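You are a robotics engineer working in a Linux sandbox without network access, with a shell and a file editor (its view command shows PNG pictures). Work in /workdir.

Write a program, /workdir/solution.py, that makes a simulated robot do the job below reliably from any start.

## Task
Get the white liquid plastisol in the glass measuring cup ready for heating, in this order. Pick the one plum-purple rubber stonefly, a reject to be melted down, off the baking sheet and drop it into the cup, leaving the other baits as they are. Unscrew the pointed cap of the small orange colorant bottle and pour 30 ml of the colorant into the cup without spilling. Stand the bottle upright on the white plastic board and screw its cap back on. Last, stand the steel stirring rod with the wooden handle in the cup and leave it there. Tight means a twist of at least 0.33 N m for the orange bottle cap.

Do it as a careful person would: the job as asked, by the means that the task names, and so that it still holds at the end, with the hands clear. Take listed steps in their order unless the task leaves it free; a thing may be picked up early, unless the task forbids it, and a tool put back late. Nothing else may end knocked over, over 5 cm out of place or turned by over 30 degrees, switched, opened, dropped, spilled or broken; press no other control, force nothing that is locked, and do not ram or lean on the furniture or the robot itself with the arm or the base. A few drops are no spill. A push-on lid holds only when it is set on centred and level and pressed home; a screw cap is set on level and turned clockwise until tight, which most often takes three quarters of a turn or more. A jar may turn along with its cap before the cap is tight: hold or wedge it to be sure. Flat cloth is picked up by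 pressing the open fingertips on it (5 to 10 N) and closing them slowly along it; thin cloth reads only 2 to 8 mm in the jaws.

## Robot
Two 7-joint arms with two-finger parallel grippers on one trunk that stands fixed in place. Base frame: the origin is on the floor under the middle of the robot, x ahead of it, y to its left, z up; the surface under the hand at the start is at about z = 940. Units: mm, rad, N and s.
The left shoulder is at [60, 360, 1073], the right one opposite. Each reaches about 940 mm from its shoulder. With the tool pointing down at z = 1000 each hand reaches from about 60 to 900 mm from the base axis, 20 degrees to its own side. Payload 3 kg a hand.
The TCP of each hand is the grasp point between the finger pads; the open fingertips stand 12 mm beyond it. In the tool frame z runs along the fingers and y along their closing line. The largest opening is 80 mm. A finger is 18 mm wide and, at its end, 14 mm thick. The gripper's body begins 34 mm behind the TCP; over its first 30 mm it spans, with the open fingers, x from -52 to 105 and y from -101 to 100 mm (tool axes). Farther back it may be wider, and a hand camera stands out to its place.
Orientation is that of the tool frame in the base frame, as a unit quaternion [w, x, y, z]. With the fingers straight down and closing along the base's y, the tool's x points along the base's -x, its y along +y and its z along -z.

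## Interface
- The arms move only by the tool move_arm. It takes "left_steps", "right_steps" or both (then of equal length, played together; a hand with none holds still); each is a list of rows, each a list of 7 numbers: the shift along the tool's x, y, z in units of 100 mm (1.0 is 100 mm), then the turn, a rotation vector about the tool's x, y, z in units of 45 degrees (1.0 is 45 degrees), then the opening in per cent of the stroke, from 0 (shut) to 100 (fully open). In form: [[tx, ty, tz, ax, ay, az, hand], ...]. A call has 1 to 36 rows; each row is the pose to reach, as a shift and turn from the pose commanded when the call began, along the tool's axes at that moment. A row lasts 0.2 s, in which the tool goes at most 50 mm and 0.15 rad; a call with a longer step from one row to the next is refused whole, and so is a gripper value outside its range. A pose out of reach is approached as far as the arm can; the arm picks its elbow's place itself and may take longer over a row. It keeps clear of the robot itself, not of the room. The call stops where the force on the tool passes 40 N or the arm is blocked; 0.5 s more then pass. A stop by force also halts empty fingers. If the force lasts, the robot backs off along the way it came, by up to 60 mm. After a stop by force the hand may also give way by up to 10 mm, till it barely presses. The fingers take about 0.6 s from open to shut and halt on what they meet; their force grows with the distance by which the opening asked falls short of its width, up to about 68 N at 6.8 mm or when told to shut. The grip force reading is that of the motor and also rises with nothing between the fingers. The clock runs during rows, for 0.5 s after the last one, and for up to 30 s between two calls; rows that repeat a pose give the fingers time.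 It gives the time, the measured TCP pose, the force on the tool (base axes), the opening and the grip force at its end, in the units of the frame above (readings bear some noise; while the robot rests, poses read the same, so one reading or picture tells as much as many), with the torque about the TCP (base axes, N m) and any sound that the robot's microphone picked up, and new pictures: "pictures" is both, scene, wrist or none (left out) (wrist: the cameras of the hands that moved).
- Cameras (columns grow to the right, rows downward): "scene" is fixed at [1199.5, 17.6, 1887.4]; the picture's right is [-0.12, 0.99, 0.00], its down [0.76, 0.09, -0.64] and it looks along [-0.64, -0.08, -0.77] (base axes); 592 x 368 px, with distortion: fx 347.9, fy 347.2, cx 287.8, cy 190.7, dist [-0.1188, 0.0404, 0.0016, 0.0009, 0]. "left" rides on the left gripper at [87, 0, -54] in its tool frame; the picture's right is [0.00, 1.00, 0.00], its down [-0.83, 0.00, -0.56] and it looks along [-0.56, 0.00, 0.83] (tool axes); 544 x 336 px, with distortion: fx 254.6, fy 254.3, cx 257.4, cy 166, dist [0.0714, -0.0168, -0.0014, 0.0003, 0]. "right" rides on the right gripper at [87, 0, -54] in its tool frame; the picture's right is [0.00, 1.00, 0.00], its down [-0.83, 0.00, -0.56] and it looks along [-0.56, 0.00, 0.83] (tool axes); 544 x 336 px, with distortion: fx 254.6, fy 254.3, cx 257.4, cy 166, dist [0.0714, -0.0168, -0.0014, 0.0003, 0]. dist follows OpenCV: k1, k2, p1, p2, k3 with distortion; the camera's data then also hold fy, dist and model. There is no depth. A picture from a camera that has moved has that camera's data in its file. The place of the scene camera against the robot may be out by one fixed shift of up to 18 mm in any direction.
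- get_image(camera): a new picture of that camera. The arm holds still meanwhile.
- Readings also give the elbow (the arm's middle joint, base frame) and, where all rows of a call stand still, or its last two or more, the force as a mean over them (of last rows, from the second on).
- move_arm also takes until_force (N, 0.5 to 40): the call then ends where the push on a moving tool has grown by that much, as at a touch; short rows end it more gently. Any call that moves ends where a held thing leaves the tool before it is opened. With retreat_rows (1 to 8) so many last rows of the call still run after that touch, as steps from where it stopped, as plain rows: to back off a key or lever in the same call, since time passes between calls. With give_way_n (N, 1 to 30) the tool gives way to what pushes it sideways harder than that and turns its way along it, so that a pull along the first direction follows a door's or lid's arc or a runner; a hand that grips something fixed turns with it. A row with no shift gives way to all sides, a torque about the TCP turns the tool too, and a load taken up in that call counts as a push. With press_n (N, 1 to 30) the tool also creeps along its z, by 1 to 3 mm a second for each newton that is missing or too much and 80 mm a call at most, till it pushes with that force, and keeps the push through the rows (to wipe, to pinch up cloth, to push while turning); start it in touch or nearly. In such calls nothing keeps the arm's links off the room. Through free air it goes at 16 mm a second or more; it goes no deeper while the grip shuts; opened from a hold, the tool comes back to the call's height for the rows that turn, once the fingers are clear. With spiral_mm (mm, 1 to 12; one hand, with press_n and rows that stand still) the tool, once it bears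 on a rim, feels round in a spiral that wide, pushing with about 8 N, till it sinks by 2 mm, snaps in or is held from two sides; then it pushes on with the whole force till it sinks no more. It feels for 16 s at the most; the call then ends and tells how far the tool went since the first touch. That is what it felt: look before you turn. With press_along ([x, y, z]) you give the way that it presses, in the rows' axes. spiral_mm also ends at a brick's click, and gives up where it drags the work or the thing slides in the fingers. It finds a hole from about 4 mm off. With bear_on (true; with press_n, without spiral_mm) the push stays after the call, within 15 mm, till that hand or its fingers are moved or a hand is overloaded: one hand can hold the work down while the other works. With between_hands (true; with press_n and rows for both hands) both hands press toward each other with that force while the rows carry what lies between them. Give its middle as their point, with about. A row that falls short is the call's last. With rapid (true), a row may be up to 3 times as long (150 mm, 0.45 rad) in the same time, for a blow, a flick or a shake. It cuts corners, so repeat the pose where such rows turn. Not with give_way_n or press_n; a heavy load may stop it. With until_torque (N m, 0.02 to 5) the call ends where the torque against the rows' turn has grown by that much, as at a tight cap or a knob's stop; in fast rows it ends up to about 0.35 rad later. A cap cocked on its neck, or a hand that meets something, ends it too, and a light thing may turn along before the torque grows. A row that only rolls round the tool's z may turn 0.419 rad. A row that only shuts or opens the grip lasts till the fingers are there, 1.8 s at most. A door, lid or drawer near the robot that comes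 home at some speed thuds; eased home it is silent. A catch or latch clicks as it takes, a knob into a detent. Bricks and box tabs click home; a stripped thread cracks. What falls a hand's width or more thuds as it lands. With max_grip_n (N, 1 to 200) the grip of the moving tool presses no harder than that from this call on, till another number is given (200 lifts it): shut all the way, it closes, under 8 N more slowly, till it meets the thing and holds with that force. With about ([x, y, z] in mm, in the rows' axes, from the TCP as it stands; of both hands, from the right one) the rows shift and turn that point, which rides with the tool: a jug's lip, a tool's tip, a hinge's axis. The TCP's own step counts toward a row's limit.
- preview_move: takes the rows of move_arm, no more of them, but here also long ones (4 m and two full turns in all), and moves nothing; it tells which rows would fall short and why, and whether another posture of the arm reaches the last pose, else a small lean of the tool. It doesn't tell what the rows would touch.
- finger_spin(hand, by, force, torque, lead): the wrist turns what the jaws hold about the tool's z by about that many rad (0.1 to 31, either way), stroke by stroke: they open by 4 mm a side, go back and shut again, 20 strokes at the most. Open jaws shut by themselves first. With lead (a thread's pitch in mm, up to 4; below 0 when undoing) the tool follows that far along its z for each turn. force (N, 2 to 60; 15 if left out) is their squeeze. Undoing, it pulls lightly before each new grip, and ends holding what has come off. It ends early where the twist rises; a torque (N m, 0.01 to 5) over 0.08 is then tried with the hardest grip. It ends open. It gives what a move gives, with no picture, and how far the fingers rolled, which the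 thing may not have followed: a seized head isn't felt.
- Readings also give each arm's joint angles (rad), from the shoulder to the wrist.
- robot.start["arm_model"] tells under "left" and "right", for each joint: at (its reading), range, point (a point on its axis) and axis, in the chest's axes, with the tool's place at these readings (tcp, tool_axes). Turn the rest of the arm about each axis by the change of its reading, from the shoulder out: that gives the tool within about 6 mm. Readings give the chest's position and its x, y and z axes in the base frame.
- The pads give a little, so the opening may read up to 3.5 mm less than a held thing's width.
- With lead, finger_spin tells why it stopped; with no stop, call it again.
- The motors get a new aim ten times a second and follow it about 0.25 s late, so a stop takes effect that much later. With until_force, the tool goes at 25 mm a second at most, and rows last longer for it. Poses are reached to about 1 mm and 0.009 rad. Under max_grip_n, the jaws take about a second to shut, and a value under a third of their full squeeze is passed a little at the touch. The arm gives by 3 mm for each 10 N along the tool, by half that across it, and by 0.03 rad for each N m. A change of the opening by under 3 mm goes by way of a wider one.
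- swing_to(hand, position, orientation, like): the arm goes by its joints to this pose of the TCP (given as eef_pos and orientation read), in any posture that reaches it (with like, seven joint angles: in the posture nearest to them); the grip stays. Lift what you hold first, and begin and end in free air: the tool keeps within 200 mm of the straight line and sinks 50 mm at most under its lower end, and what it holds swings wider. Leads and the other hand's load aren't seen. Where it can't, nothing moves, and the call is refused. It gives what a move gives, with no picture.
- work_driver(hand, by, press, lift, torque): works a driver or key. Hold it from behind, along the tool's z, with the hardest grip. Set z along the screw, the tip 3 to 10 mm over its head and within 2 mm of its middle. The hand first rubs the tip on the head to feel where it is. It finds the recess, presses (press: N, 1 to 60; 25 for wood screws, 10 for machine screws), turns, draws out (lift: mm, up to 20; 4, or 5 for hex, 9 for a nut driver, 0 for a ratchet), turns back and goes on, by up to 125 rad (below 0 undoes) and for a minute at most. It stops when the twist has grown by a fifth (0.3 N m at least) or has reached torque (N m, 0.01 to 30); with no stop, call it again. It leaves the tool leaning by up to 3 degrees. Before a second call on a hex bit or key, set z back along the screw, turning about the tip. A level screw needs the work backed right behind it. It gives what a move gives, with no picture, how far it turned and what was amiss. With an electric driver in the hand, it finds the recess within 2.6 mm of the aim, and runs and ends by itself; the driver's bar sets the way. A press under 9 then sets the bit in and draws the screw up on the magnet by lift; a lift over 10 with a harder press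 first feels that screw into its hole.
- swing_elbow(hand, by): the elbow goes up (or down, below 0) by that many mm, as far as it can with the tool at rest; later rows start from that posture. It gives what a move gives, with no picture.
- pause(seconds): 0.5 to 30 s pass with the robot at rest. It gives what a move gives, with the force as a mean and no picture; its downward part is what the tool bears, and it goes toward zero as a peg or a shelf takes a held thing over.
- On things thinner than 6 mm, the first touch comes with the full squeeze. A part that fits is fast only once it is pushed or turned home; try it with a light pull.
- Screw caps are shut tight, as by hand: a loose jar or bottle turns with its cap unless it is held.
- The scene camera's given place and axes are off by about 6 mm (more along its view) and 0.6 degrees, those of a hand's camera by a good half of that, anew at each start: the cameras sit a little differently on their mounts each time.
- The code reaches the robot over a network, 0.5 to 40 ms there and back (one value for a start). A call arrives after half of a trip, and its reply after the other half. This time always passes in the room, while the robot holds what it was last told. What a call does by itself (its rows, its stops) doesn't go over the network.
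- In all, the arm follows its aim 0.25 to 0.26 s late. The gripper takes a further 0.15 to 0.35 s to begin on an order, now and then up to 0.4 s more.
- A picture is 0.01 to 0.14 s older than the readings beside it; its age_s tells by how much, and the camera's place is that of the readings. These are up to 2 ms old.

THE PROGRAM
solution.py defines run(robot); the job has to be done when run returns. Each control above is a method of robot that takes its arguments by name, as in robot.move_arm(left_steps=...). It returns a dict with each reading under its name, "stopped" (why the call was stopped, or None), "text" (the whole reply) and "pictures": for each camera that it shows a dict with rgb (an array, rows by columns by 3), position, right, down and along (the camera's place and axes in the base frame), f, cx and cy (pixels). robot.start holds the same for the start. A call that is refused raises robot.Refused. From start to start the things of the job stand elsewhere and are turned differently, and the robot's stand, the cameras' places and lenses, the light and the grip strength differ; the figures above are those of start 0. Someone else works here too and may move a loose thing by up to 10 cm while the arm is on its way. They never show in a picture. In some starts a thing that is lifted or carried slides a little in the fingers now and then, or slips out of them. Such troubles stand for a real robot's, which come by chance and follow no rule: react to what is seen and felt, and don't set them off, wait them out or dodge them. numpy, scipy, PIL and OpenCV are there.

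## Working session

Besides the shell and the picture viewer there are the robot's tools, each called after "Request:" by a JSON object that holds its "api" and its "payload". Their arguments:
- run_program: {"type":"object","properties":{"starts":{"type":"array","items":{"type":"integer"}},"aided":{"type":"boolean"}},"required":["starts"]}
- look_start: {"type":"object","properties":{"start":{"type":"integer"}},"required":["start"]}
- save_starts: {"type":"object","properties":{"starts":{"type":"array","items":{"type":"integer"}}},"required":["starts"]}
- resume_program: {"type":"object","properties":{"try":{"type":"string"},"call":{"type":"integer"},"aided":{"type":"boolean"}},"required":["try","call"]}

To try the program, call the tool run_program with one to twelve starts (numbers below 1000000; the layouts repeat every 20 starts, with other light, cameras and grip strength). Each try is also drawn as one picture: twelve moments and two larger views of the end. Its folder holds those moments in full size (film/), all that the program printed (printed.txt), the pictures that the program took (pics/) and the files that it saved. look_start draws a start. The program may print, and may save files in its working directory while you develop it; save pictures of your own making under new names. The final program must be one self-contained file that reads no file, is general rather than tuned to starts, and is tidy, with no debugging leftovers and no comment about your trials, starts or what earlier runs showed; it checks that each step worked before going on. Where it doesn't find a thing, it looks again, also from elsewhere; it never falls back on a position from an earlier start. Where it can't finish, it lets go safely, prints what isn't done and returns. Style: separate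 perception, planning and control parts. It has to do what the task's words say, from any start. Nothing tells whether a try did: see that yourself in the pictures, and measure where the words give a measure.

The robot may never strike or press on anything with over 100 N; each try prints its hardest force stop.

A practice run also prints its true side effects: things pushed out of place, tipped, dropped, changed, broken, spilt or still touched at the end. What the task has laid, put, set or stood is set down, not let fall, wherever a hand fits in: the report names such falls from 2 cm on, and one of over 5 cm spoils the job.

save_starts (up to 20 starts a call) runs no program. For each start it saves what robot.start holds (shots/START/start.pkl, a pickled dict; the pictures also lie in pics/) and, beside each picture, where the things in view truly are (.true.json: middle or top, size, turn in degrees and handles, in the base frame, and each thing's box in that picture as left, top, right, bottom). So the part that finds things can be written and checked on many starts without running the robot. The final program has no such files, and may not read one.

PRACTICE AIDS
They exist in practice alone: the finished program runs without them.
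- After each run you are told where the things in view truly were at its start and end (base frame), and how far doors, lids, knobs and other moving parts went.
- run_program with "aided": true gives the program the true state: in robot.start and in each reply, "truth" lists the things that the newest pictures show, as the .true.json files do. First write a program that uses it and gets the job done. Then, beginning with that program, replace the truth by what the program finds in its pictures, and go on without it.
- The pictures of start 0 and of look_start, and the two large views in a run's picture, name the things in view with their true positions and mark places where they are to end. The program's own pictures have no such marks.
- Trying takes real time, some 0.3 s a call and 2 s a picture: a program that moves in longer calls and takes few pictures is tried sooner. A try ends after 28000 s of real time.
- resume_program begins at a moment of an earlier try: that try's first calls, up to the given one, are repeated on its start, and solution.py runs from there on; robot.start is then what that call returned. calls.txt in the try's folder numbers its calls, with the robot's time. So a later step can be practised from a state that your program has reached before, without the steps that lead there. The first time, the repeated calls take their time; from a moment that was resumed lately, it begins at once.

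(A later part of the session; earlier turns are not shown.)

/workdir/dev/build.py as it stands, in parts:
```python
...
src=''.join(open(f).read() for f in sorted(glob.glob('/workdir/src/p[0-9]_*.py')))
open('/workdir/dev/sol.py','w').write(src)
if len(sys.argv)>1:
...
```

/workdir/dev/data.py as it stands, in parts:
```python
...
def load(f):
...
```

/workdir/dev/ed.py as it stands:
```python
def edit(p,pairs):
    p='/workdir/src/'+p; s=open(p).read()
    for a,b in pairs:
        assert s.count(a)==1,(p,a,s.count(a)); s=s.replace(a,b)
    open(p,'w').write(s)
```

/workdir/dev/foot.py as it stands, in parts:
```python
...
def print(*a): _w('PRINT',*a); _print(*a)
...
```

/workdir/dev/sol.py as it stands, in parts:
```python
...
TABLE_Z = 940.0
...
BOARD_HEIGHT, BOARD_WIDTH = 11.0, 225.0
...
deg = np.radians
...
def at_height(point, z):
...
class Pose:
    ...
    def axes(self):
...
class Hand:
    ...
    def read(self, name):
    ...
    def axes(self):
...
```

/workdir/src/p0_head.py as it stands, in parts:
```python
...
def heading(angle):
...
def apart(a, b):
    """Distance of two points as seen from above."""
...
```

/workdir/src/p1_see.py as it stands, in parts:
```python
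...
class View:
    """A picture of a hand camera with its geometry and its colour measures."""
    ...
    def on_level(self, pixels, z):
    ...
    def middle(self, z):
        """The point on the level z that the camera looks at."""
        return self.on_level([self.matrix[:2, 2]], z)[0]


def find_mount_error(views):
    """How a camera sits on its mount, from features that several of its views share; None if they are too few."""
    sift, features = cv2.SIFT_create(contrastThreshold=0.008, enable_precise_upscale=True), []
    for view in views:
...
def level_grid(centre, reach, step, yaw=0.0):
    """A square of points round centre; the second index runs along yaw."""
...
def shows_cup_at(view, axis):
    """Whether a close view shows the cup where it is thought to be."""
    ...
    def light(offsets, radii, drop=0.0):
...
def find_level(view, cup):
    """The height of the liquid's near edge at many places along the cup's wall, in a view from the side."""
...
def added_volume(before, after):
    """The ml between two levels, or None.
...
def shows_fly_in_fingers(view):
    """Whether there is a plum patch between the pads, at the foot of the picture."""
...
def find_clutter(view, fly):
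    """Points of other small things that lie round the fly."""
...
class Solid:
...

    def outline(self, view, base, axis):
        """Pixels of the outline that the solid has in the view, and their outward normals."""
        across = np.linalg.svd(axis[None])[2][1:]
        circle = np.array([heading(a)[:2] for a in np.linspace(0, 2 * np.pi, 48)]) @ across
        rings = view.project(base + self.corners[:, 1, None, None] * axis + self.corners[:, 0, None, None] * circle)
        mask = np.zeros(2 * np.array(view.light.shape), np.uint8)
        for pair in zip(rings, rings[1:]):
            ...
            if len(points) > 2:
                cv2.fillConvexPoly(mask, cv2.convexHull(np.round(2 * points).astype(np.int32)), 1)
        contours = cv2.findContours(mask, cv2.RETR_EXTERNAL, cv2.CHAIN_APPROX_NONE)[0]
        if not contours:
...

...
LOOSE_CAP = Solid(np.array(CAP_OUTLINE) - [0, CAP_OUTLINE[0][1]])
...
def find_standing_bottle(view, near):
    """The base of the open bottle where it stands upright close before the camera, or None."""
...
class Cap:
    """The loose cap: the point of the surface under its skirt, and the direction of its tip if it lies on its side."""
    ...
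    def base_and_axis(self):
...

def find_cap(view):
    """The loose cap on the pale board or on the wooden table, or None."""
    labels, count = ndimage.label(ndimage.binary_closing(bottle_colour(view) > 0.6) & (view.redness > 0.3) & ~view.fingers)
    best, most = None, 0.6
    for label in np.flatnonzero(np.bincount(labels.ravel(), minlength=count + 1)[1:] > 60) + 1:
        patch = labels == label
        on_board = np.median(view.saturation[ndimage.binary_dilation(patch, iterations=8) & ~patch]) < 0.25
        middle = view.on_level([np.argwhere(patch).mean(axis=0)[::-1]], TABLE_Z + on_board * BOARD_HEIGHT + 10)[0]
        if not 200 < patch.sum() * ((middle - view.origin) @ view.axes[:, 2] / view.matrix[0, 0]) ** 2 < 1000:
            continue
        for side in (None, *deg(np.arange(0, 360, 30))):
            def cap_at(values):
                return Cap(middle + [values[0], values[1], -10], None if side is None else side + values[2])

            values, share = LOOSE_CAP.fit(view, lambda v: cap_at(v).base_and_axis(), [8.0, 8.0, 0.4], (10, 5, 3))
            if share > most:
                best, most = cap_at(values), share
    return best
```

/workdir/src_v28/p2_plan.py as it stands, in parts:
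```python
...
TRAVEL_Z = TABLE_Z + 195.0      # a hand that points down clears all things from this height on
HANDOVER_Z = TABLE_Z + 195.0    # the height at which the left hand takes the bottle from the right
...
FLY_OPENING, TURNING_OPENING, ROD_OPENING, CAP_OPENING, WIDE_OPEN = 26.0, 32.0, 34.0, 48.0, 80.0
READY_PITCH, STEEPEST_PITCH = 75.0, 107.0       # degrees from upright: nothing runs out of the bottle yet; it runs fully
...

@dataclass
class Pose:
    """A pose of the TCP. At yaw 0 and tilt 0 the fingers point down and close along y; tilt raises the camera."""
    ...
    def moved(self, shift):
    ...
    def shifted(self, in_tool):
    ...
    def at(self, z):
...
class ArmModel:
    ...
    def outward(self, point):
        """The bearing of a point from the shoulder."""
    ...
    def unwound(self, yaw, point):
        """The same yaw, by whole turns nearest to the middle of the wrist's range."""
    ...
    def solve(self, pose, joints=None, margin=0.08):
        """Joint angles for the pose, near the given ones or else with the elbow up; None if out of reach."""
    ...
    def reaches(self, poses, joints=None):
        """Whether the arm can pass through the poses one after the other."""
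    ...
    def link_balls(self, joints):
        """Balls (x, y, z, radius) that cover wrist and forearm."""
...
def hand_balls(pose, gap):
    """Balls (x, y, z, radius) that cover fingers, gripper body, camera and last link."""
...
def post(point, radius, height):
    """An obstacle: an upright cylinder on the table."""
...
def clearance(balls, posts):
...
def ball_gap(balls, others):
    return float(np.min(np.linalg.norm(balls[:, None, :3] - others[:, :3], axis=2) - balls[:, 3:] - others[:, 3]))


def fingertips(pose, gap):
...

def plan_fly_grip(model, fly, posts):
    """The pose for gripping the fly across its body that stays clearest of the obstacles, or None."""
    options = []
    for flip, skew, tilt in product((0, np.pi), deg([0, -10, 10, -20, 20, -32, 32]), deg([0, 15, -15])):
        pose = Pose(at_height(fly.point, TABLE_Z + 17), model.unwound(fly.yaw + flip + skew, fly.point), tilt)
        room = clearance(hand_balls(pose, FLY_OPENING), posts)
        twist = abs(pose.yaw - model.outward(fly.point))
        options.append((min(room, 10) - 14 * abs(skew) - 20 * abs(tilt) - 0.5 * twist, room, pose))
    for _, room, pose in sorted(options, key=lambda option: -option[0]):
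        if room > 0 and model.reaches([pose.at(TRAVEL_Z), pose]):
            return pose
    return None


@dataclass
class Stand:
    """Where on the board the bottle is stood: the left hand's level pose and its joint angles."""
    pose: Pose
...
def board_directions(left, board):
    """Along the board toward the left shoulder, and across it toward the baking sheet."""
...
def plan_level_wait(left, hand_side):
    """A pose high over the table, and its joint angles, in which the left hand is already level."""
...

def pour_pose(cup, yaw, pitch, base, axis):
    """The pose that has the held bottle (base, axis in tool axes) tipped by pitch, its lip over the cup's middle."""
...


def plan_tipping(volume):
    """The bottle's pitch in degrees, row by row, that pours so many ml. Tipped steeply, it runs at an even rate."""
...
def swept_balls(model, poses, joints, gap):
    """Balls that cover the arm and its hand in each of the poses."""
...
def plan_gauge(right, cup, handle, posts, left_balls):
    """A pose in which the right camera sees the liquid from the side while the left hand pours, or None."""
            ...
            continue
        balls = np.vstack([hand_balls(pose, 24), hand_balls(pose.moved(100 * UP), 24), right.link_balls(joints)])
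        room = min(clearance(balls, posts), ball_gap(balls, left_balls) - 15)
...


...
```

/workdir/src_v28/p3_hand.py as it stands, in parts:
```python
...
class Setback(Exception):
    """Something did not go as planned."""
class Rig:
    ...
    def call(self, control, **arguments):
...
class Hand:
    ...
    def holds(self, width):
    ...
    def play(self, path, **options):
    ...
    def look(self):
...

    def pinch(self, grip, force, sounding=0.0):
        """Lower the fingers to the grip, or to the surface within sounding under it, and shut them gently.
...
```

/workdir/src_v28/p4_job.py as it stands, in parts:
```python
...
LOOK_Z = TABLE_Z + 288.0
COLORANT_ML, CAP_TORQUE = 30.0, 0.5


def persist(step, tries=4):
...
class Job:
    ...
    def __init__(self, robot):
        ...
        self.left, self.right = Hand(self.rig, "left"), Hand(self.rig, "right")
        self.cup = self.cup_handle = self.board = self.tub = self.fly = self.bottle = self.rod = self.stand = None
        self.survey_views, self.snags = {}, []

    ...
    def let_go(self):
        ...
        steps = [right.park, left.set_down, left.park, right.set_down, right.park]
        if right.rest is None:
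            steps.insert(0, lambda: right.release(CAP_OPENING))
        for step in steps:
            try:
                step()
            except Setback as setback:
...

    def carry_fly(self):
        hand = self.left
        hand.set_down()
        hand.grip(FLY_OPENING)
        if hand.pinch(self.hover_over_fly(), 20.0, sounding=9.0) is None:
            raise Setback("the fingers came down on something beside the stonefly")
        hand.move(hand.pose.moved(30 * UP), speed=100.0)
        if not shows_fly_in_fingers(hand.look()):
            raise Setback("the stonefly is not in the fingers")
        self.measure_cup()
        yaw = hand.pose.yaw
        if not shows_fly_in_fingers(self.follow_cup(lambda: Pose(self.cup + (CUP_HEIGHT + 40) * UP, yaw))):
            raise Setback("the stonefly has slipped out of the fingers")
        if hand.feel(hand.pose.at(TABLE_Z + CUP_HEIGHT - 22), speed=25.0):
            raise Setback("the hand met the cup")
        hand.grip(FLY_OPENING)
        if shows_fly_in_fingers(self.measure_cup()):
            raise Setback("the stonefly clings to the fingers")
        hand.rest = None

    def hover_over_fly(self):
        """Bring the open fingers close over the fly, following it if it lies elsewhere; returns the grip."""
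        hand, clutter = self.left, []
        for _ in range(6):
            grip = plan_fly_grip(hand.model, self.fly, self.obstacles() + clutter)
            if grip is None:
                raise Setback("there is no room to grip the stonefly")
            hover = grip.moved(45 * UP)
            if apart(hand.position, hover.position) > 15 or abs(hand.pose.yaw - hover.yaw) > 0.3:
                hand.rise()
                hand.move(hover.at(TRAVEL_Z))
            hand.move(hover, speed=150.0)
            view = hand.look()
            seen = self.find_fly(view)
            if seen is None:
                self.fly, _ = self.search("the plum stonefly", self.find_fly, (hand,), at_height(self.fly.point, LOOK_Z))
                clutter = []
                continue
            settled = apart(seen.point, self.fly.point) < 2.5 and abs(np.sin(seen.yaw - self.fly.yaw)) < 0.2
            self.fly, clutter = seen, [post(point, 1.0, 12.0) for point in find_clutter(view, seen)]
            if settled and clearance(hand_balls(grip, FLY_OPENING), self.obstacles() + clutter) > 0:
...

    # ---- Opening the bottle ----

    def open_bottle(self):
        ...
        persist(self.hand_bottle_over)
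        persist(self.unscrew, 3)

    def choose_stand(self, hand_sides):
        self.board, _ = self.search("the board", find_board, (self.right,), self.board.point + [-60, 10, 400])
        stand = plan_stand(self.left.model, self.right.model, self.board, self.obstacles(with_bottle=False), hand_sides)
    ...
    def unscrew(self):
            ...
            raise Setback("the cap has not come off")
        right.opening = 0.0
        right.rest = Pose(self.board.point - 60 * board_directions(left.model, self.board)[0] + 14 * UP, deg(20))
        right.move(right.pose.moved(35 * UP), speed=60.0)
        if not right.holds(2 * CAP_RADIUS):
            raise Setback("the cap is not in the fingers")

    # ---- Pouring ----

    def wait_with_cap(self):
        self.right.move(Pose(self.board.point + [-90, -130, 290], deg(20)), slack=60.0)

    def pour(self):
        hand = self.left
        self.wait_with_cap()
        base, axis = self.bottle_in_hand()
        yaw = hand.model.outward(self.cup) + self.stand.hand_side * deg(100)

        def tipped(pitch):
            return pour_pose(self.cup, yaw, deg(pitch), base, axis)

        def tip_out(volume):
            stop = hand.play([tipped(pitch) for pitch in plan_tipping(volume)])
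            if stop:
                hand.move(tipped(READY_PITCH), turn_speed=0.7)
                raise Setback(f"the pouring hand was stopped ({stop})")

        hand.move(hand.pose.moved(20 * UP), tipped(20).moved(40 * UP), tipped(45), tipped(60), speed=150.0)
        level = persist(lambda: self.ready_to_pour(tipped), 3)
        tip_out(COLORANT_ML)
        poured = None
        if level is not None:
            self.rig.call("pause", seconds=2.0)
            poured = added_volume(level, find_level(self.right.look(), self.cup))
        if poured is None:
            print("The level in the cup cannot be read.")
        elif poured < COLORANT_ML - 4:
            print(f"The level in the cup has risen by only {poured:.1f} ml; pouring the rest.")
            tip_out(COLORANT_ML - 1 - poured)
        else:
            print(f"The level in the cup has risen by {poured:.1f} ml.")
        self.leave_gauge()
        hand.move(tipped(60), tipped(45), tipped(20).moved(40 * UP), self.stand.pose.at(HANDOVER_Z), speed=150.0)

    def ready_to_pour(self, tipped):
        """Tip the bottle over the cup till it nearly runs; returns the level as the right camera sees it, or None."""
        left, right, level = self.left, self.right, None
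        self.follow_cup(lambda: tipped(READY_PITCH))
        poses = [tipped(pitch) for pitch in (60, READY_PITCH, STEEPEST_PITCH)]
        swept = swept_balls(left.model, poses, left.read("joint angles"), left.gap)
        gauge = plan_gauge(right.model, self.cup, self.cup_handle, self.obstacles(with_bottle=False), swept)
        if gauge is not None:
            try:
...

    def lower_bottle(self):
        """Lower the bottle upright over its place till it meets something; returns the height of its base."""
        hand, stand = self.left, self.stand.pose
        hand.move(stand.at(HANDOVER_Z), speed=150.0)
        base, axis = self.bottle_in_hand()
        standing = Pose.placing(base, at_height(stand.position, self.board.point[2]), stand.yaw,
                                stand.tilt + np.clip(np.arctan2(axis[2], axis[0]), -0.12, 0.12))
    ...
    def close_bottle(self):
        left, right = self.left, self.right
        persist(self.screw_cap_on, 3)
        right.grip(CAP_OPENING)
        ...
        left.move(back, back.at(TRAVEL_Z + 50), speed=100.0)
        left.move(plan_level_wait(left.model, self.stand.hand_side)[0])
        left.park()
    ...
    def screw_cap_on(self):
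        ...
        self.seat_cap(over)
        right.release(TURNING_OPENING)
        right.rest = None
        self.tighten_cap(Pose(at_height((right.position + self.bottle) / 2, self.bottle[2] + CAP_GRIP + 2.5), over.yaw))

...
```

View /tmp/a.png

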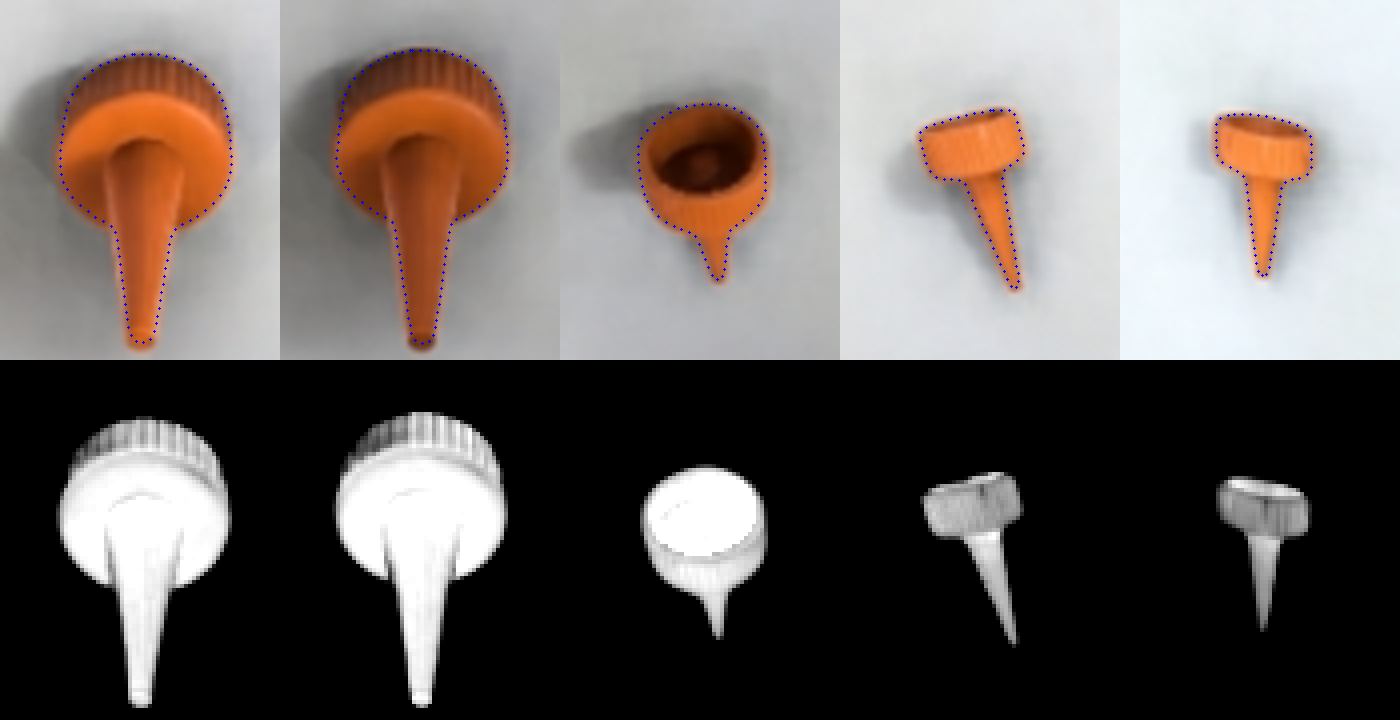

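```bash
cd /workdir && python3 - <<'EOF'
import sys,re
sys.path.insert(0,'dev')
from ed import edit
s=open('src/p1_see.py').read()
i=s.index('def find_cap(view):')
s=s[:i]+'''def find_cap(view):
    """The loose cap, by the pose in which it would best cover an orange patch on the board or the table; or None."""
    best, most = None, 0.65
    for orange in ((view.redness > 0.25) & (view.saturation > 0.42), (view.redness > 0.38) & (view.saturation > 0.55)):
        labels, _ = ndimage.label(ndimage.binary_closing(orange) & ~view.fingers)
        for label in np.flatnonzero(np.bincount(labels.ravel())[1:] > 60) + 1:
            patch = labels == label
            on_board = np.median(view.saturation[ndimage.binary_dilation(patch, iterations=8) & ~patch]) < 0.25
            z = TABLE_Z + on_board * BOARD_HEIGHT
            middle = view.middle_of(patch, z + 10)
            if not 200 < patch.sum() * ((middle - view.origin) @ view.axes[:, 2] / view.matrix[0, 0]) ** 2 < 1200:
                continue
            for side in (None, *deg(np.arange(0, 360, 8))):
                cap = Cap(at_height(middle, z), side)
                for _ in range(3):
                    cover = LOOSE_CAP.silhouette(view, *cap.base_and_axis(), 1) > 0
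                    cap.point = cap.point + middle - view.middle_of(cover, z + 10)
                overlap = (cover & patch).sum() / (cover | patch).sum()
                if overlap > most:
                    best, most = cap, overlap
    return best


'''
open('src/p1_see.py','w').write(s)
edit('p1_see.py',[('''        return self.on_level([self.matrix[:2, 2]], z)[0]
''','''        return self.on_level([self.matrix[:2, 2]], z)[0]

    def middle_of(self, mask, z):
        """The point on the level z that lies behind the middle of the mask."""
        return self.on_level([np.argwhere(mask).mean(axis=0)[::-1]], z)[0]
'''),
('''    def outline(self, view, base, axis):
        """Pixels of the outline that the solid has in the view, and their outward normals."""
        across''','''    def silhouette(self, view, base, axis, zoom):
        """The mask of the solid in the view, enlarged by zoom."""
        across'''),
('''        mask = np.zeros(2 * np.array(view.light.shape), np.uint8)''','''        mask = np.zeros(zoom * np.array(view.light.shape), np.uint8)'''),
('''np.round(2 * points).astype(np.int32)), 1)
        contours = cv2.findContours(mask, cv2.RETR_EXTERNAL, cv2.CHAIN_APPROX_NONE)[0]''','''np.round(zoom * points).astype(np.int32)), 1)
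        return mask

    def outline(self, view, base, axis):
        """Pixels of the outline that the solid has in the view, and their outward normals."""
        contours = cv2.findContours(self.silhouette(view, base, axis, 2), cv2.RETR_EXTERNAL, cv2.CHAIN_APPROX_NONE)[0]''')])
EOF
python3 dev/build.py; cat > dev/n5.py <<'EOF'
import sys; sys.path.insert(0,'/workdir/dev')
from data import *
import time
src=open('/workdir/dev/sol.py').read().replace("                if overlap > most:","                SH.append((overlap,side is None))\n                if overlap > most:")
SH=[]; exec(src)
np.set_printoptions(precision=1,suppress=True,linewidth=200)
for run in sys.argv[1:]:
    shots,M,bp,by=pickle.load(open(f'/workdir/runs/{run}/shots.pkl','rb'))
    for tag,p,gap,t in shots:
        if tag.startswith('held'): continue
        SH.clear(); t0=time.time(); c=find_cap(View(p,gap,M))
        sc='up %.2f lying %.2f'%(max([o for o,u in SH if u]+[0]),max([o for o,u in SH if not u]+[0]))
        if c is None or t is None: print(tag,c,t and t['centre'],sc); continue
        b,a=c.base_and_axis(); print(tag,b+21.25*a-t['centre'],c.side and round(np.degrees(c.side)),t['tilt'],'%.1fs'%(time.time()-t0),sc)
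EOF
OMP_NUM_THREADS=1 python3 dev/n5.py 031_start213
```

```text
set, travel [-0.5 -0.1 -0.8] None 0 2.2s up 0.92 lying 0.73
hover [-0.5 -0.1 -0.8] None 0 1.2s up 0.97 lying 0.78
dropped 25 0 [ 0.2 -0.1 -0.8] None 0 1.5s up 0.96 lying 0.85
hover [ 0.2 -0.  -0.8] None 0 1.3s up 0.97 lying 0.78
dropped 50 0 [-0.6 -0.4 -0.8] None 0 1.4s up 0.95 lying 0.87
hover [-0.7 -0.3 -0.8] None 0 1.3s up 0.98 lying 0.79
dropped 12 45 [-0.5 -0.6 -0.2] 120 108 1.8s up 0.87 lying 0.91
far [-0.  -0.8 -0.2] 120 108 2.5s up 0.57 lying 0.86
far [ 0.5 -1.2 -0.2] 120 108 1.6s up 0.54 lying 0.87
far [ 1.2  0.1 -0.2] 112 108 1.5s up 0.59 lying 0.84
```

```bash
cd /workdir && python3 - <<'EOF'
import sys,re
sys.path.insert(0,'dev')
from ed import edit
s=open('src/p2_plan.py').read()
i=s.index('def plan_fly_grip('); j=s.index('@dataclass\nclass Stand')
s=s[:i]+'''def plan_fly_grip(model, fly, posts):
    """The pose and the opening for gripping the fly, as nearly across its body as the obstacles allow; or None."""
    options, skews = [], deg([0, -10, 10, -20, 20, -32, 32, -45, 45, -60, 60, -75, 75, 90, -90])
    for flip, skew, tilt, shift in product((0, np.pi), skews, deg([0, 15, -15, 25, 35]), (0, -4, 4)):
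        yaw, opening = model.unwound(fly.yaw + flip + skew, fly.point), max(FLY_OPENING, 52 * abs(np.sin(skew)))
        height = 5 + 12 * np.cos(tilt) + 9 * abs(np.sin(tilt))
        pose = Pose(at_height(fly.point + shift * heading(yaw), TABLE_Z + height), yaw, tilt)
        room, twist = clearance(hand_balls(pose, opening), posts), abs(yaw - model.outward(fly.point))
        if room > 0:
            options.append((min(room, 10) - 14 * abs(skew) - 20 * abs(tilt) - 2 * abs(shift) - 0.5 * twist, pose, opening))
    for _, pose, opening in sorted(options, key=lambda option: -option[0]):
        if model.reaches([pose.at(TRAVEL_Z), pose]):
            return pose, opening
    return None


'''+s[j:]
s=s.replace('''def pour_pose(''','''def first_free(model, poses, posts, other_balls, margin):
    """The first pose to which the hand can come down with that margin from the obstacles and the other arm; or None."""
    def is_clear(balls):
        return min(clearance(balls, posts), ball_gap(balls, other_balls)) > margin

    for pose in poses:
        if is_clear(np.vstack([hand_balls(pose.moved(lift * UP), CAP_OPENING) for lift in (0, 40, 80, 120)])):
            joints = model.solve(pose)
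            if joints is not None and is_clear(model.link_balls(joints)) and model.reaches([pose.at(TRAVEL_Z)], joints):
                return pose
    return None


def cap_grips(right, cap):
    """Poses for gripping the loose cap by its skirt, the better first. A lying one is taken leaning toward its tip."""
    if cap.side is None:
        yaws = right.outward(cap.point) + deg(sorted(range(-150, 151, 20), key=lambda angle: abs(angle - 120)))
        return [Pose(cap.point + 13 * UP, yaw) for yaw in yaws]
    point = cap.point + 4 * heading(cap.side) + 19 * UP
    return [Pose(point, right.unwound(cap.side + np.pi, point), tilt) for tilt in deg([-27, -15, 0, 20])]


def cap_rests(right, board):
    """Poses for standing the cap on the board, from its middle outward."""
    spots = sorted(level_grid(board.point, 80.0, 20.0).reshape(-1, 3), key=lambda spot: apart(spot, board.point))
    return [pose for spot in spots if apart(spot, board.point) < 85 for pose in cap_grips(right, Cap(spot, None))[:5]]


def cap_rightings(rest):
    """Poses at its rest in which a cap that was gripped lying is nearly upright, so that it settles on its skirt."""
    return [Pose(rest.position, yaw, deg(60)) for yaw in deg([130, 145, 160, 110, 90])]


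def pour_pose(''')
s=s.replace('''    return float(np.min(np.linalg.norm(balls[:, None, :3] - others[:, :3], axis=2) - balls[:, 3:] - others[:, 3]))
''','''    gaps = np.linalg.norm(balls[:, None, :3] - others[:, :3], axis=2) - balls[:, 3:] - others[:, 3]
    return float(np.min(gaps, initial=np.inf))
''')
s=s.replace("[hand_balls(pose, 24), hand_balls(pose.moved(100 * UP), 24), right.link_balls(joints)]","[hand_balls(pose, 0), hand_balls(pose.moved(100 * UP), 0), right.link_balls(joints)]")
open('src/p2_plan.py','w').write(s)

edit('p3_hand.py',[('''    def pinch(self, grip''','''    def hover(self, pose):
        """Go to a pose close over the table, by way of the travelling height unless the hand is nearly there."""
        if apart(self.position, pose.position) > 15 or abs(self.pose.yaw - pose.yaw) > 0.3:
            self.rise()
            self.move(pose.at(TRAVEL_Z))
        self.move(pose, speed=150.0)

    def pinch(self, grip''')])

s=open('src/p4_job.py').read()
i=s.index('    def carry_fly(self):'); j=s.index('    # ---- Opening the bottle')
s=s[:i]+'''    def carry_fly(self):
        hand = self.left
        hand.set_down()
        hand.grip(FLY_OPENING)
        grip = self.hover_over_fly()
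        if hand.pinch(grip, 20.0, sounding=9.0) is None:
            self.snags += [post(point, 1.0, SHEET_RIM) for point in fingertips(grip, hand.gap)]
            raise Setback("the fingers came down on something beside the stonefly")
        hand.move(hand.pose.moved(30 * UP), speed=100.0)
        if not shows_fly_in_fingers(hand.look()):
            raise Setback("the stonefly is not in the fingers")
        self.measure_cup()
        yaw = hand.pose.yaw
        if not shows_fly_in_fingers(self.follow_cup(lambda: Pose(self.cup + (CUP_HEIGHT + 40) * UP, yaw))):
            raise Setback("the stonefly has slipped out of the fingers")
        if hand.feel(hand.pose.at(TABLE_Z + CUP_HEIGHT - 25 + hand.gap / 2), speed=25.0):
            raise Setback("the hand met the cup")
        hand.grip(max(FLY_OPENING, hand.gap + 10))
        if shows_fly_in_fingers(self.measure_cup()):
            raise Setback("the stonefly clings to the fingers")
        hand.rest = None

    def hover_over_fly(self):
        """Bring the open fingers close over the fly, following it if it lies elsewhere; returns the grip."""
        hand, clutter, settled = self.left, [], False
        for _ in range(7):
            plan = plan_fly_grip(hand.model, self.fly, self.obstacles() + self.snags + clutter)
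            if plan is None:
                raise Setback("there is no room to grip the stonefly")
            grip, hand.opening = plan
            hand.hover(grip.moved(45 * UP))
            if settled:
                return grip
            view = hand.look()
            seen = self.find_fly(view)
            if seen is None:
                seen, _ = self.search("the plum stonefly", self.find_fly, (hand,), at_height(self.fly.point, LOOK_Z))
                settled = apart(seen.point, self.fly.point) < 6
            else:
                settled = apart(seen.point, self.fly.point) < 2.5 and abs(np.sin(seen.yaw - self.fly.yaw)) < 0.2
                clutter = [post(point, 1.0, 12.0) for point in find_clutter(view, seen)]
            self.fly = seen
        raise Setback("the stonefly cannot be made out steadily")

'''+s[j:]
i=s.index('    def wait_with_cap(self):'); j=s.index('    def lower_bottle(self):')
s=s[:i]+'''    def pour(self):
        """Pour most of the colorant, and then what the level in the cup shows to be missing."""
        hand = self.left
        base, axis = self.bottle_in_hand()
        yaw = hand.model.outward(self.cup) + self.stand.hand_side * deg(100)

        def tipped(pitch):
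            return pour_pose(self.cup, yaw, deg(pitch), base, axis)

        hand.move(tipped(20).moved(40 * UP), tipped(45), tipped(60), speed=150.0)
        level, poured = persist(lambda: self.ready_to_pour(tipped), 3), 0.0
        for goal in (COLORANT_ML - 10, COLORANT_ML, COLORANT_ML):
            if poured < goal - 3.5:
                self.tip_out(tipped, goal - poured)
                seen = None if level is None else added_volume(level, find_level(self.right.look(), self.cup))
                if seen is None or seen < poured + 2:
                    print(f"The level in the cup cannot be read; by the pouring time {goal:.0f} ml have run.")
                    poured = goal
                else:
                    print(f"The level in the cup has risen by {seen:.1f} ml in all.")
                    poured = goal + LEVEL_TRUST * (seen - goal)
        self.leave_gauge()
        hand.move(tipped(60), tipped(45), tipped(20).moved(40 * UP), self.bottle_wait(), speed=150.0)

    def tip_out(self, tipped, volume):
        hand = self.left
        stop = hand.play([tipped(pitch) for pitch in plan_tipping(volume)])
        if stop:
            hand.move(tipped(READY_PITCH), turn_speed=0.7)
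            raise Setback(f"the pouring hand was stopped ({stop})")
        self.rig.call("pause", seconds=2.0)

    def ready_to_pour(self, tipped):
        """Tip the bottle over the cup till it nearly runs; returns the level as the right camera sees it, or None."""
        left, right, level = self.left, self.right, None
        self.follow_cup(lambda: tipped(READY_PITCH))
        poses = [tipped(pitch) for pitch in (60, READY_PITCH, STEEPEST_PITCH)]
        swept = swept_balls(left.model, poses, left.read("joint angles"), left.gap)
        gauge = plan_gauge(right.model, self.cup, self.cup_handle, self.obstacles(with_bottle=False), swept)
        if gauge is not None:
            try:
                right.opening = 0.0
                right.move(gauge.moved(110 * UP), slack=20.0)
                right.reach(gauge, speed=120.0)
                level = find_level(right.look(), self.cup)
            except Setback:
                self.leave_gauge()
        if not shows_cup_at(left.look(), self.cup):
            self.leave_gauge()
            raise Setback("the cup is no longer under the bottle")
        return level

    def leave_gauge(self):
        self.right.rise(TRAVEL_Z + 60)
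        self.right.move(Pose(self.board.point + [-90, -130, 290], deg(20)), slack=60.0)

    # ---- Closing the bottle ----

    def stand_bottle(self):
        hand = self.left
        persist(self.tidy_cap, 6)
        if self.lower_bottle() < self.board.point[2] - 7:
            self.withdraw_bottle()
            self.choose_stand((self.stand.hand_side,))
            persist(self.tidy_cap, 6)
            self.lower_bottle()
        hand.release(2 * BOTTLE_RADIUS + 6)
        self.rig.call("pause", seconds=1.0)
        hand.grip(0.0, 6.0)
        hand.grip(0.0)
        seen = find_standing_bottle(hand.look(), at_height(hand.position, self.board.point[2]))
        if not hand.holds(2 * BOTTLE_RADIUS):
            raise Setback("the bottle is not standing between the fingers")
        along_pads = heading(hand.pose.yaw)
        depth = 0.0 if seen is None else (seen - hand.position) @ along_pads
        self.bottle = at_height(hand.position + depth * along_pads, self.board.point[2])

'''+s[j:]
s=s.replace('''        hand, stand = self.left, self.stand.pose
        hand.move(stand.at(HANDOVER_Z), speed=150.0)
''','''        hand, stand = self.left, self.stand.pose
        self.right.park()
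        hand.move(stand.at(HANDOVER_Z), speed=150.0)
''')
s=s.replace('''        right.opening = 0.0
        right.rest = Pose(self.board.point - 60 * board_directions(left.model, self.board)[0] + 14 * UP, deg(20))
        right.move(right.pose.moved(35 * UP), speed=60.0)
        if not right.holds(2 * CAP_RADIUS):
            raise Setback("the cap is not in the fingers")

''','''        right.opening, right.rest = 0.0, self.cap_rest()
        self.cap = Cap(at_height(right.rest.position, self.board.point[2]), None)
        right.move_unless_dropped(right.pose.moved(35 * UP), speed=60.0)

    def bottle_wait(self):
        return plan_level_wait(self.left.model, self.stand.hand_side)[0]

    def withdraw_bottle(self):
        """Take the bottle up and back, out of the right hand's way."""
        high = self.left.pose.at(HANDOVER_Z)
        self.left.move(high, high.shifted([0, 0, -70]), high.shifted([50, 0, -150]), self.bottle_wait(), speed=130.0)

    # ---- The loose cap ----

    def cap_pose(self, poses, beside_bottle, margin=5.0):
        """The first of the right hand's poses with room, if need be beside the bottle as it is held on the board."""
        posts, balls, stand = self.obstacles(with_bottle=False), np.zeros((0, 4)), self.stand
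        if beside_bottle:
            posts.append(post(stand.pose.position, BOTTLE_RADIUS, BOARD_HEIGHT + MOUTH_HEIGHT))
            balls = swept_balls(self.left.model, [stand.pose], stand.joints, 2 * BOTTLE_RADIUS)
        return first_free(self.right.model, poses, posts, balls, margin)

    def cap_rest(self):
        rest = self.cap_pose(cap_rests(self.right.model, self.board), beside_bottle=True, margin=20.0)
        if rest is None:
            raise Setback("there is no room for the cap on the board")
        return rest

    def cap_is_ready(self):
        """Whether the cap stands where it can be gripped while the bottle stands on the board."""
        return self.cap.side is None and self.cap_pose(cap_grips(self.right.model, self.cap), True) is not None

    def search_cap(self):
        self.cap, _ = self.search("the cap", find_cap, (self.right,), at_height(self.cap.point, LOOK_Z))

    def tidy_cap(self):
        """See that the cap is ready to be picked up later; if it has fallen or been moved, stand it on its rest."""
        hand = self.right
        hand.set_down()
        self.search_cap()
        if not self.cap_is_ready():
            rest = self.cap_rest()
            self.take_cap(beside_bottle=False)
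            hand.rest = rest if self.cap.side is None else self.cap_pose(cap_rightings(rest), False) or rest
            hand.set_down()
            self.cap = Cap(at_height(rest.position, self.board.point[2]), None)
            raise Setback("the cap had to be stood on the board anew")

    def take_cap(self, beside_bottle):
        """Bring the open fingers close over the cap, following it if it is elsewhere, and grip it."""
        hand, settled = self.right, False
        hand.opening = CAP_OPENING
        for _ in range(6):
            grip = self.cap_pose(cap_grips(hand.model, self.cap), beside_bottle)
            if grip is None or beside_bottle and self.cap.side is not None:
                raise Setback("the cap cannot be gripped where it is")
            hand.hover(grip.moved(60 * UP))
            if settled:
                break
            expected, self.cap = self.cap, find_cap(hand.look()) or self.cap
            if self.cap is expected:
                self.search_cap()
            settled = apart(self.cap.point, expected.point) < 5 and (self.cap.side is None) == (expected.side is None)
        else:
            raise Setback("the cap cannot be made out steadily")
        if hand.pinch(grip, 8.0, sounding=14.0 if self.cap.side is None else 0.0) is not None:
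            hand.grip(0.0)
        if not hand.holds(2 * CAP_RADIUS):
            raise Setback("the fingers have not got the cap")

''')
s=s.replace('''        persist(self.unscrew, 3)
''','''        persist(self.unscrew, 3)
        self.withdraw_bottle()
        self.right.set_down()
''')
s=s.replace('''        if right.rest is None:
            self.unscrew()
        if not right.holds(2 * CAP_RADIUS):
            raise Setback("the cap has slipped out of the fingers")
''','''        if self.cap is None:
            self.unscrew()
        if not right.holds(2 * CAP_RADIUS):
            right.rest = None
            right.rise()
            if not self.cap_is_ready():
                right.park()
                self.withdraw_bottle()
                self.stand_bottle()
            self.take_cap(beside_bottle=True)
''')
s=s.replace('''        right.release(TURNING_OPENING)
        right.rest = None
''','''        right.release(TURNING_OPENING)
        self.cap = right.rest = None
''')
s=s.replace("persist(self.screw_cap_on, 3)","persist(self.screw_cap_on, 6)")
s=s.replace("left.move(plan_level_wait(left.model, self.stand.hand_side)[0])","left.move(self.bottle_wait())")
s=s.replace("self.fly = self.bottle = self.rod = self.stand = None","self.fly = self.bottle = self.rod = self.stand = None\n        self.cap = None     # where the cap was last put or seen while it is off the bottle")
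s=s.replace("COLORANT_ML, CAP_TORQUE = 30.0, 0.5\n","COLORANT_ML, CAP_TORQUE = 30.0, 0.5\nLEVEL_TRUST = 0.7       # the weight of the level seen in the cup against what the pouring time should give\n")
open('src/p4_job.py','w').write(s)
EOF
sed -n '/def set_down/,$p' src/p3_hand.py
```

```text
    def set_down(self):
        """Put what the fingers hold on its resting place, and leave it there."""
        rest, self.rest = self.rest, None
        if rest is not None and self.gap > 1.5:
            if apart(self.position, rest.position) > 15 or abs(self.pose.yaw - rest.yaw) > 0.1:
                self.rise(np.clip(self.position[2] + 130, TRAVEL_Z, TRAVEL_Z + 145))
                self.move(rest.at(self.position[2]), speed=150.0)
            self.move(rest.at(min(self.position[2], rest.position[2] + 70)), speed=120.0)
            self.feel(rest.moved(-6 * UP), force=2.5, speed=20.0)
            self.release(min(self.gap + 20, WIDE_OPEN))
        self.rise()
```

```bash
cd /workdir; ls; wc -l src/*.py; cat dev/conf.py; cat src/p0_head.py
```

```text
dev
dump.py
pics
runs
shots
solution.py
src
src_v21
src_v25
src_v28
start0
   60 src/p0_head.py
  537 src/p1_see.py
  384 src/p2_plan.py
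  198 src/p3_hand.py
  623 src/p4_job.py
 1802 total
def _pour(self):
    hand = self.left
    self.wait_with_cap()
    base, axis = self.bottle_in_hand()
    yaw = hand.model.outward(self.cup) + self.stand.hand_side * deg(100)
    def tipped(pitch):
        return pour_pose(self.cup, yaw, deg(pitch), base, axis)
    hand.move(hand.pose.moved(20 * UP), tipped(20).moved(40 * UP), tipped(45), tipped(60), speed=150.0)
    level = persist(lambda: self.ready_to_pour(tipped), 3)
    for vol in (20,10,10,5):
        c0=_S['clock']
        hand.play([tipped(pitch) for pitch in plan_tipping(vol)])
        c1=_S['clock']
        self.rig.call("pause", seconds=2.0)
        new=find_level(self.right.look(), self.cup)
        _w('POUR',vol,'dur %.2f'%(c1-c0),'median rise ml %.1f'%(np.median(new-level)*ML_PER_MM),'base',base,'axis',axis)
    self.leave_gauge()
    hand.move(tipped(60), tipped(45), tipped(20).moved(40 * UP), self.stand.pose.at(HANDOVER_Z), speed=150.0)
Job.pour=_pour
"""Get the plastisol in the measuring cup ready for heating.

The plum stonefly is dropped into the cup, 30 ml of colorant are poured in, the bottle is stood
on the board and capped, and the stirring rod is stood in the cup. Units: mm, rad, N and s.
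"""
from dataclasses import dataclass
from itertools import combinations, product

import cv2
import numpy as np
from scipy import ndimage
from scipy.optimize import least_squares
from scipy.spatial.transform import Rotation

# Sizes of the things; heights are given above what they stand on.
TABLE_Z = 940.0
CUP_HEIGHT, CUP_RIM_RADIUS, CUP_FLOOR, CUP_TAPER = 116.0, 53.0, 4.0, 0.13
LIQUID_HEIGHT, LIQUID_RADIUS, ML_PER_MM = 37.0, 41.5, 5.6
TUB_HEIGHT, TUB_RADIUS = 65.0, 57.0
BOARD_HEIGHT, BOARD_WIDTH = 11.0, 225.0
SHEET_RIM, FLY_HEIGHT = 25.0, 8.0
ROD_STEEL, ROD_HANDLE, ROD_STEEL_WIDTH, ROD_HANDLE_WIDTH, ROD_AXIS_HEIGHT = 150.0, 72.0, 11.5, 18.0, 8.0
BOTTLE_RADIUS, MOUTH_HEIGHT, MOUTH_RADIUS, CAP_RADIUS, BOTTLE_HEIGHT = 22.0, 126.0, 9.2, 11.8, 161.0
BODY_OUTLINE = [(20.5, 0), (22, 3), (22, 96), (21.2, 99), (17.6, 103.5), (10.9, 111), (9.2, 113.2), (12.3, 113.6),
                (12.3, 114.7), (9.2, 115.1)]
NECK_OUTLINE = [(MOUTH_RADIUS, MOUTH_HEIGHT)]
CAP_OUTLINE = [(CAP_RADIUS, 118.5), (CAP_RADIUS, 128.3), (11, 129), (5, 129), (1.3, BOTTLE_HEIGHT)]
CAP_SLOPE = 0.31        # how steeply the axis of the cap points down when it lies on its side

CAMERA_IN_TOOL = np.array([87.0, 0.0, -54.0])
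CAMERA_AXES_IN_TOOL = np.array([[0.0, -0.83, -0.56], [1.0, 0.0, 0.0], [0.0, -0.56, 0.83]])
UP = np.array([0.0, 0.0, 1.0])
deg = np.radians


def heading(angle):
    return np.array([np.cos(angle), np.sin(angle), 0.0])


def bearing(vector):
    return float(np.arctan2(vector[1], vector[0]))


def wrap(angle):
    return (angle + np.pi) % (2 * np.pi) - np.pi


def at_height(point, z):
    return np.array([point[0], point[1], z], float)


def apart(a, b):
    """Distance of two points as seen from above."""
    return float(np.hypot(a[0] - b[0], a[1] - b[1]))


def turned(rotation_vector):
    return Rotation.from_rotvec(rotation_vector).as_matrix()
```

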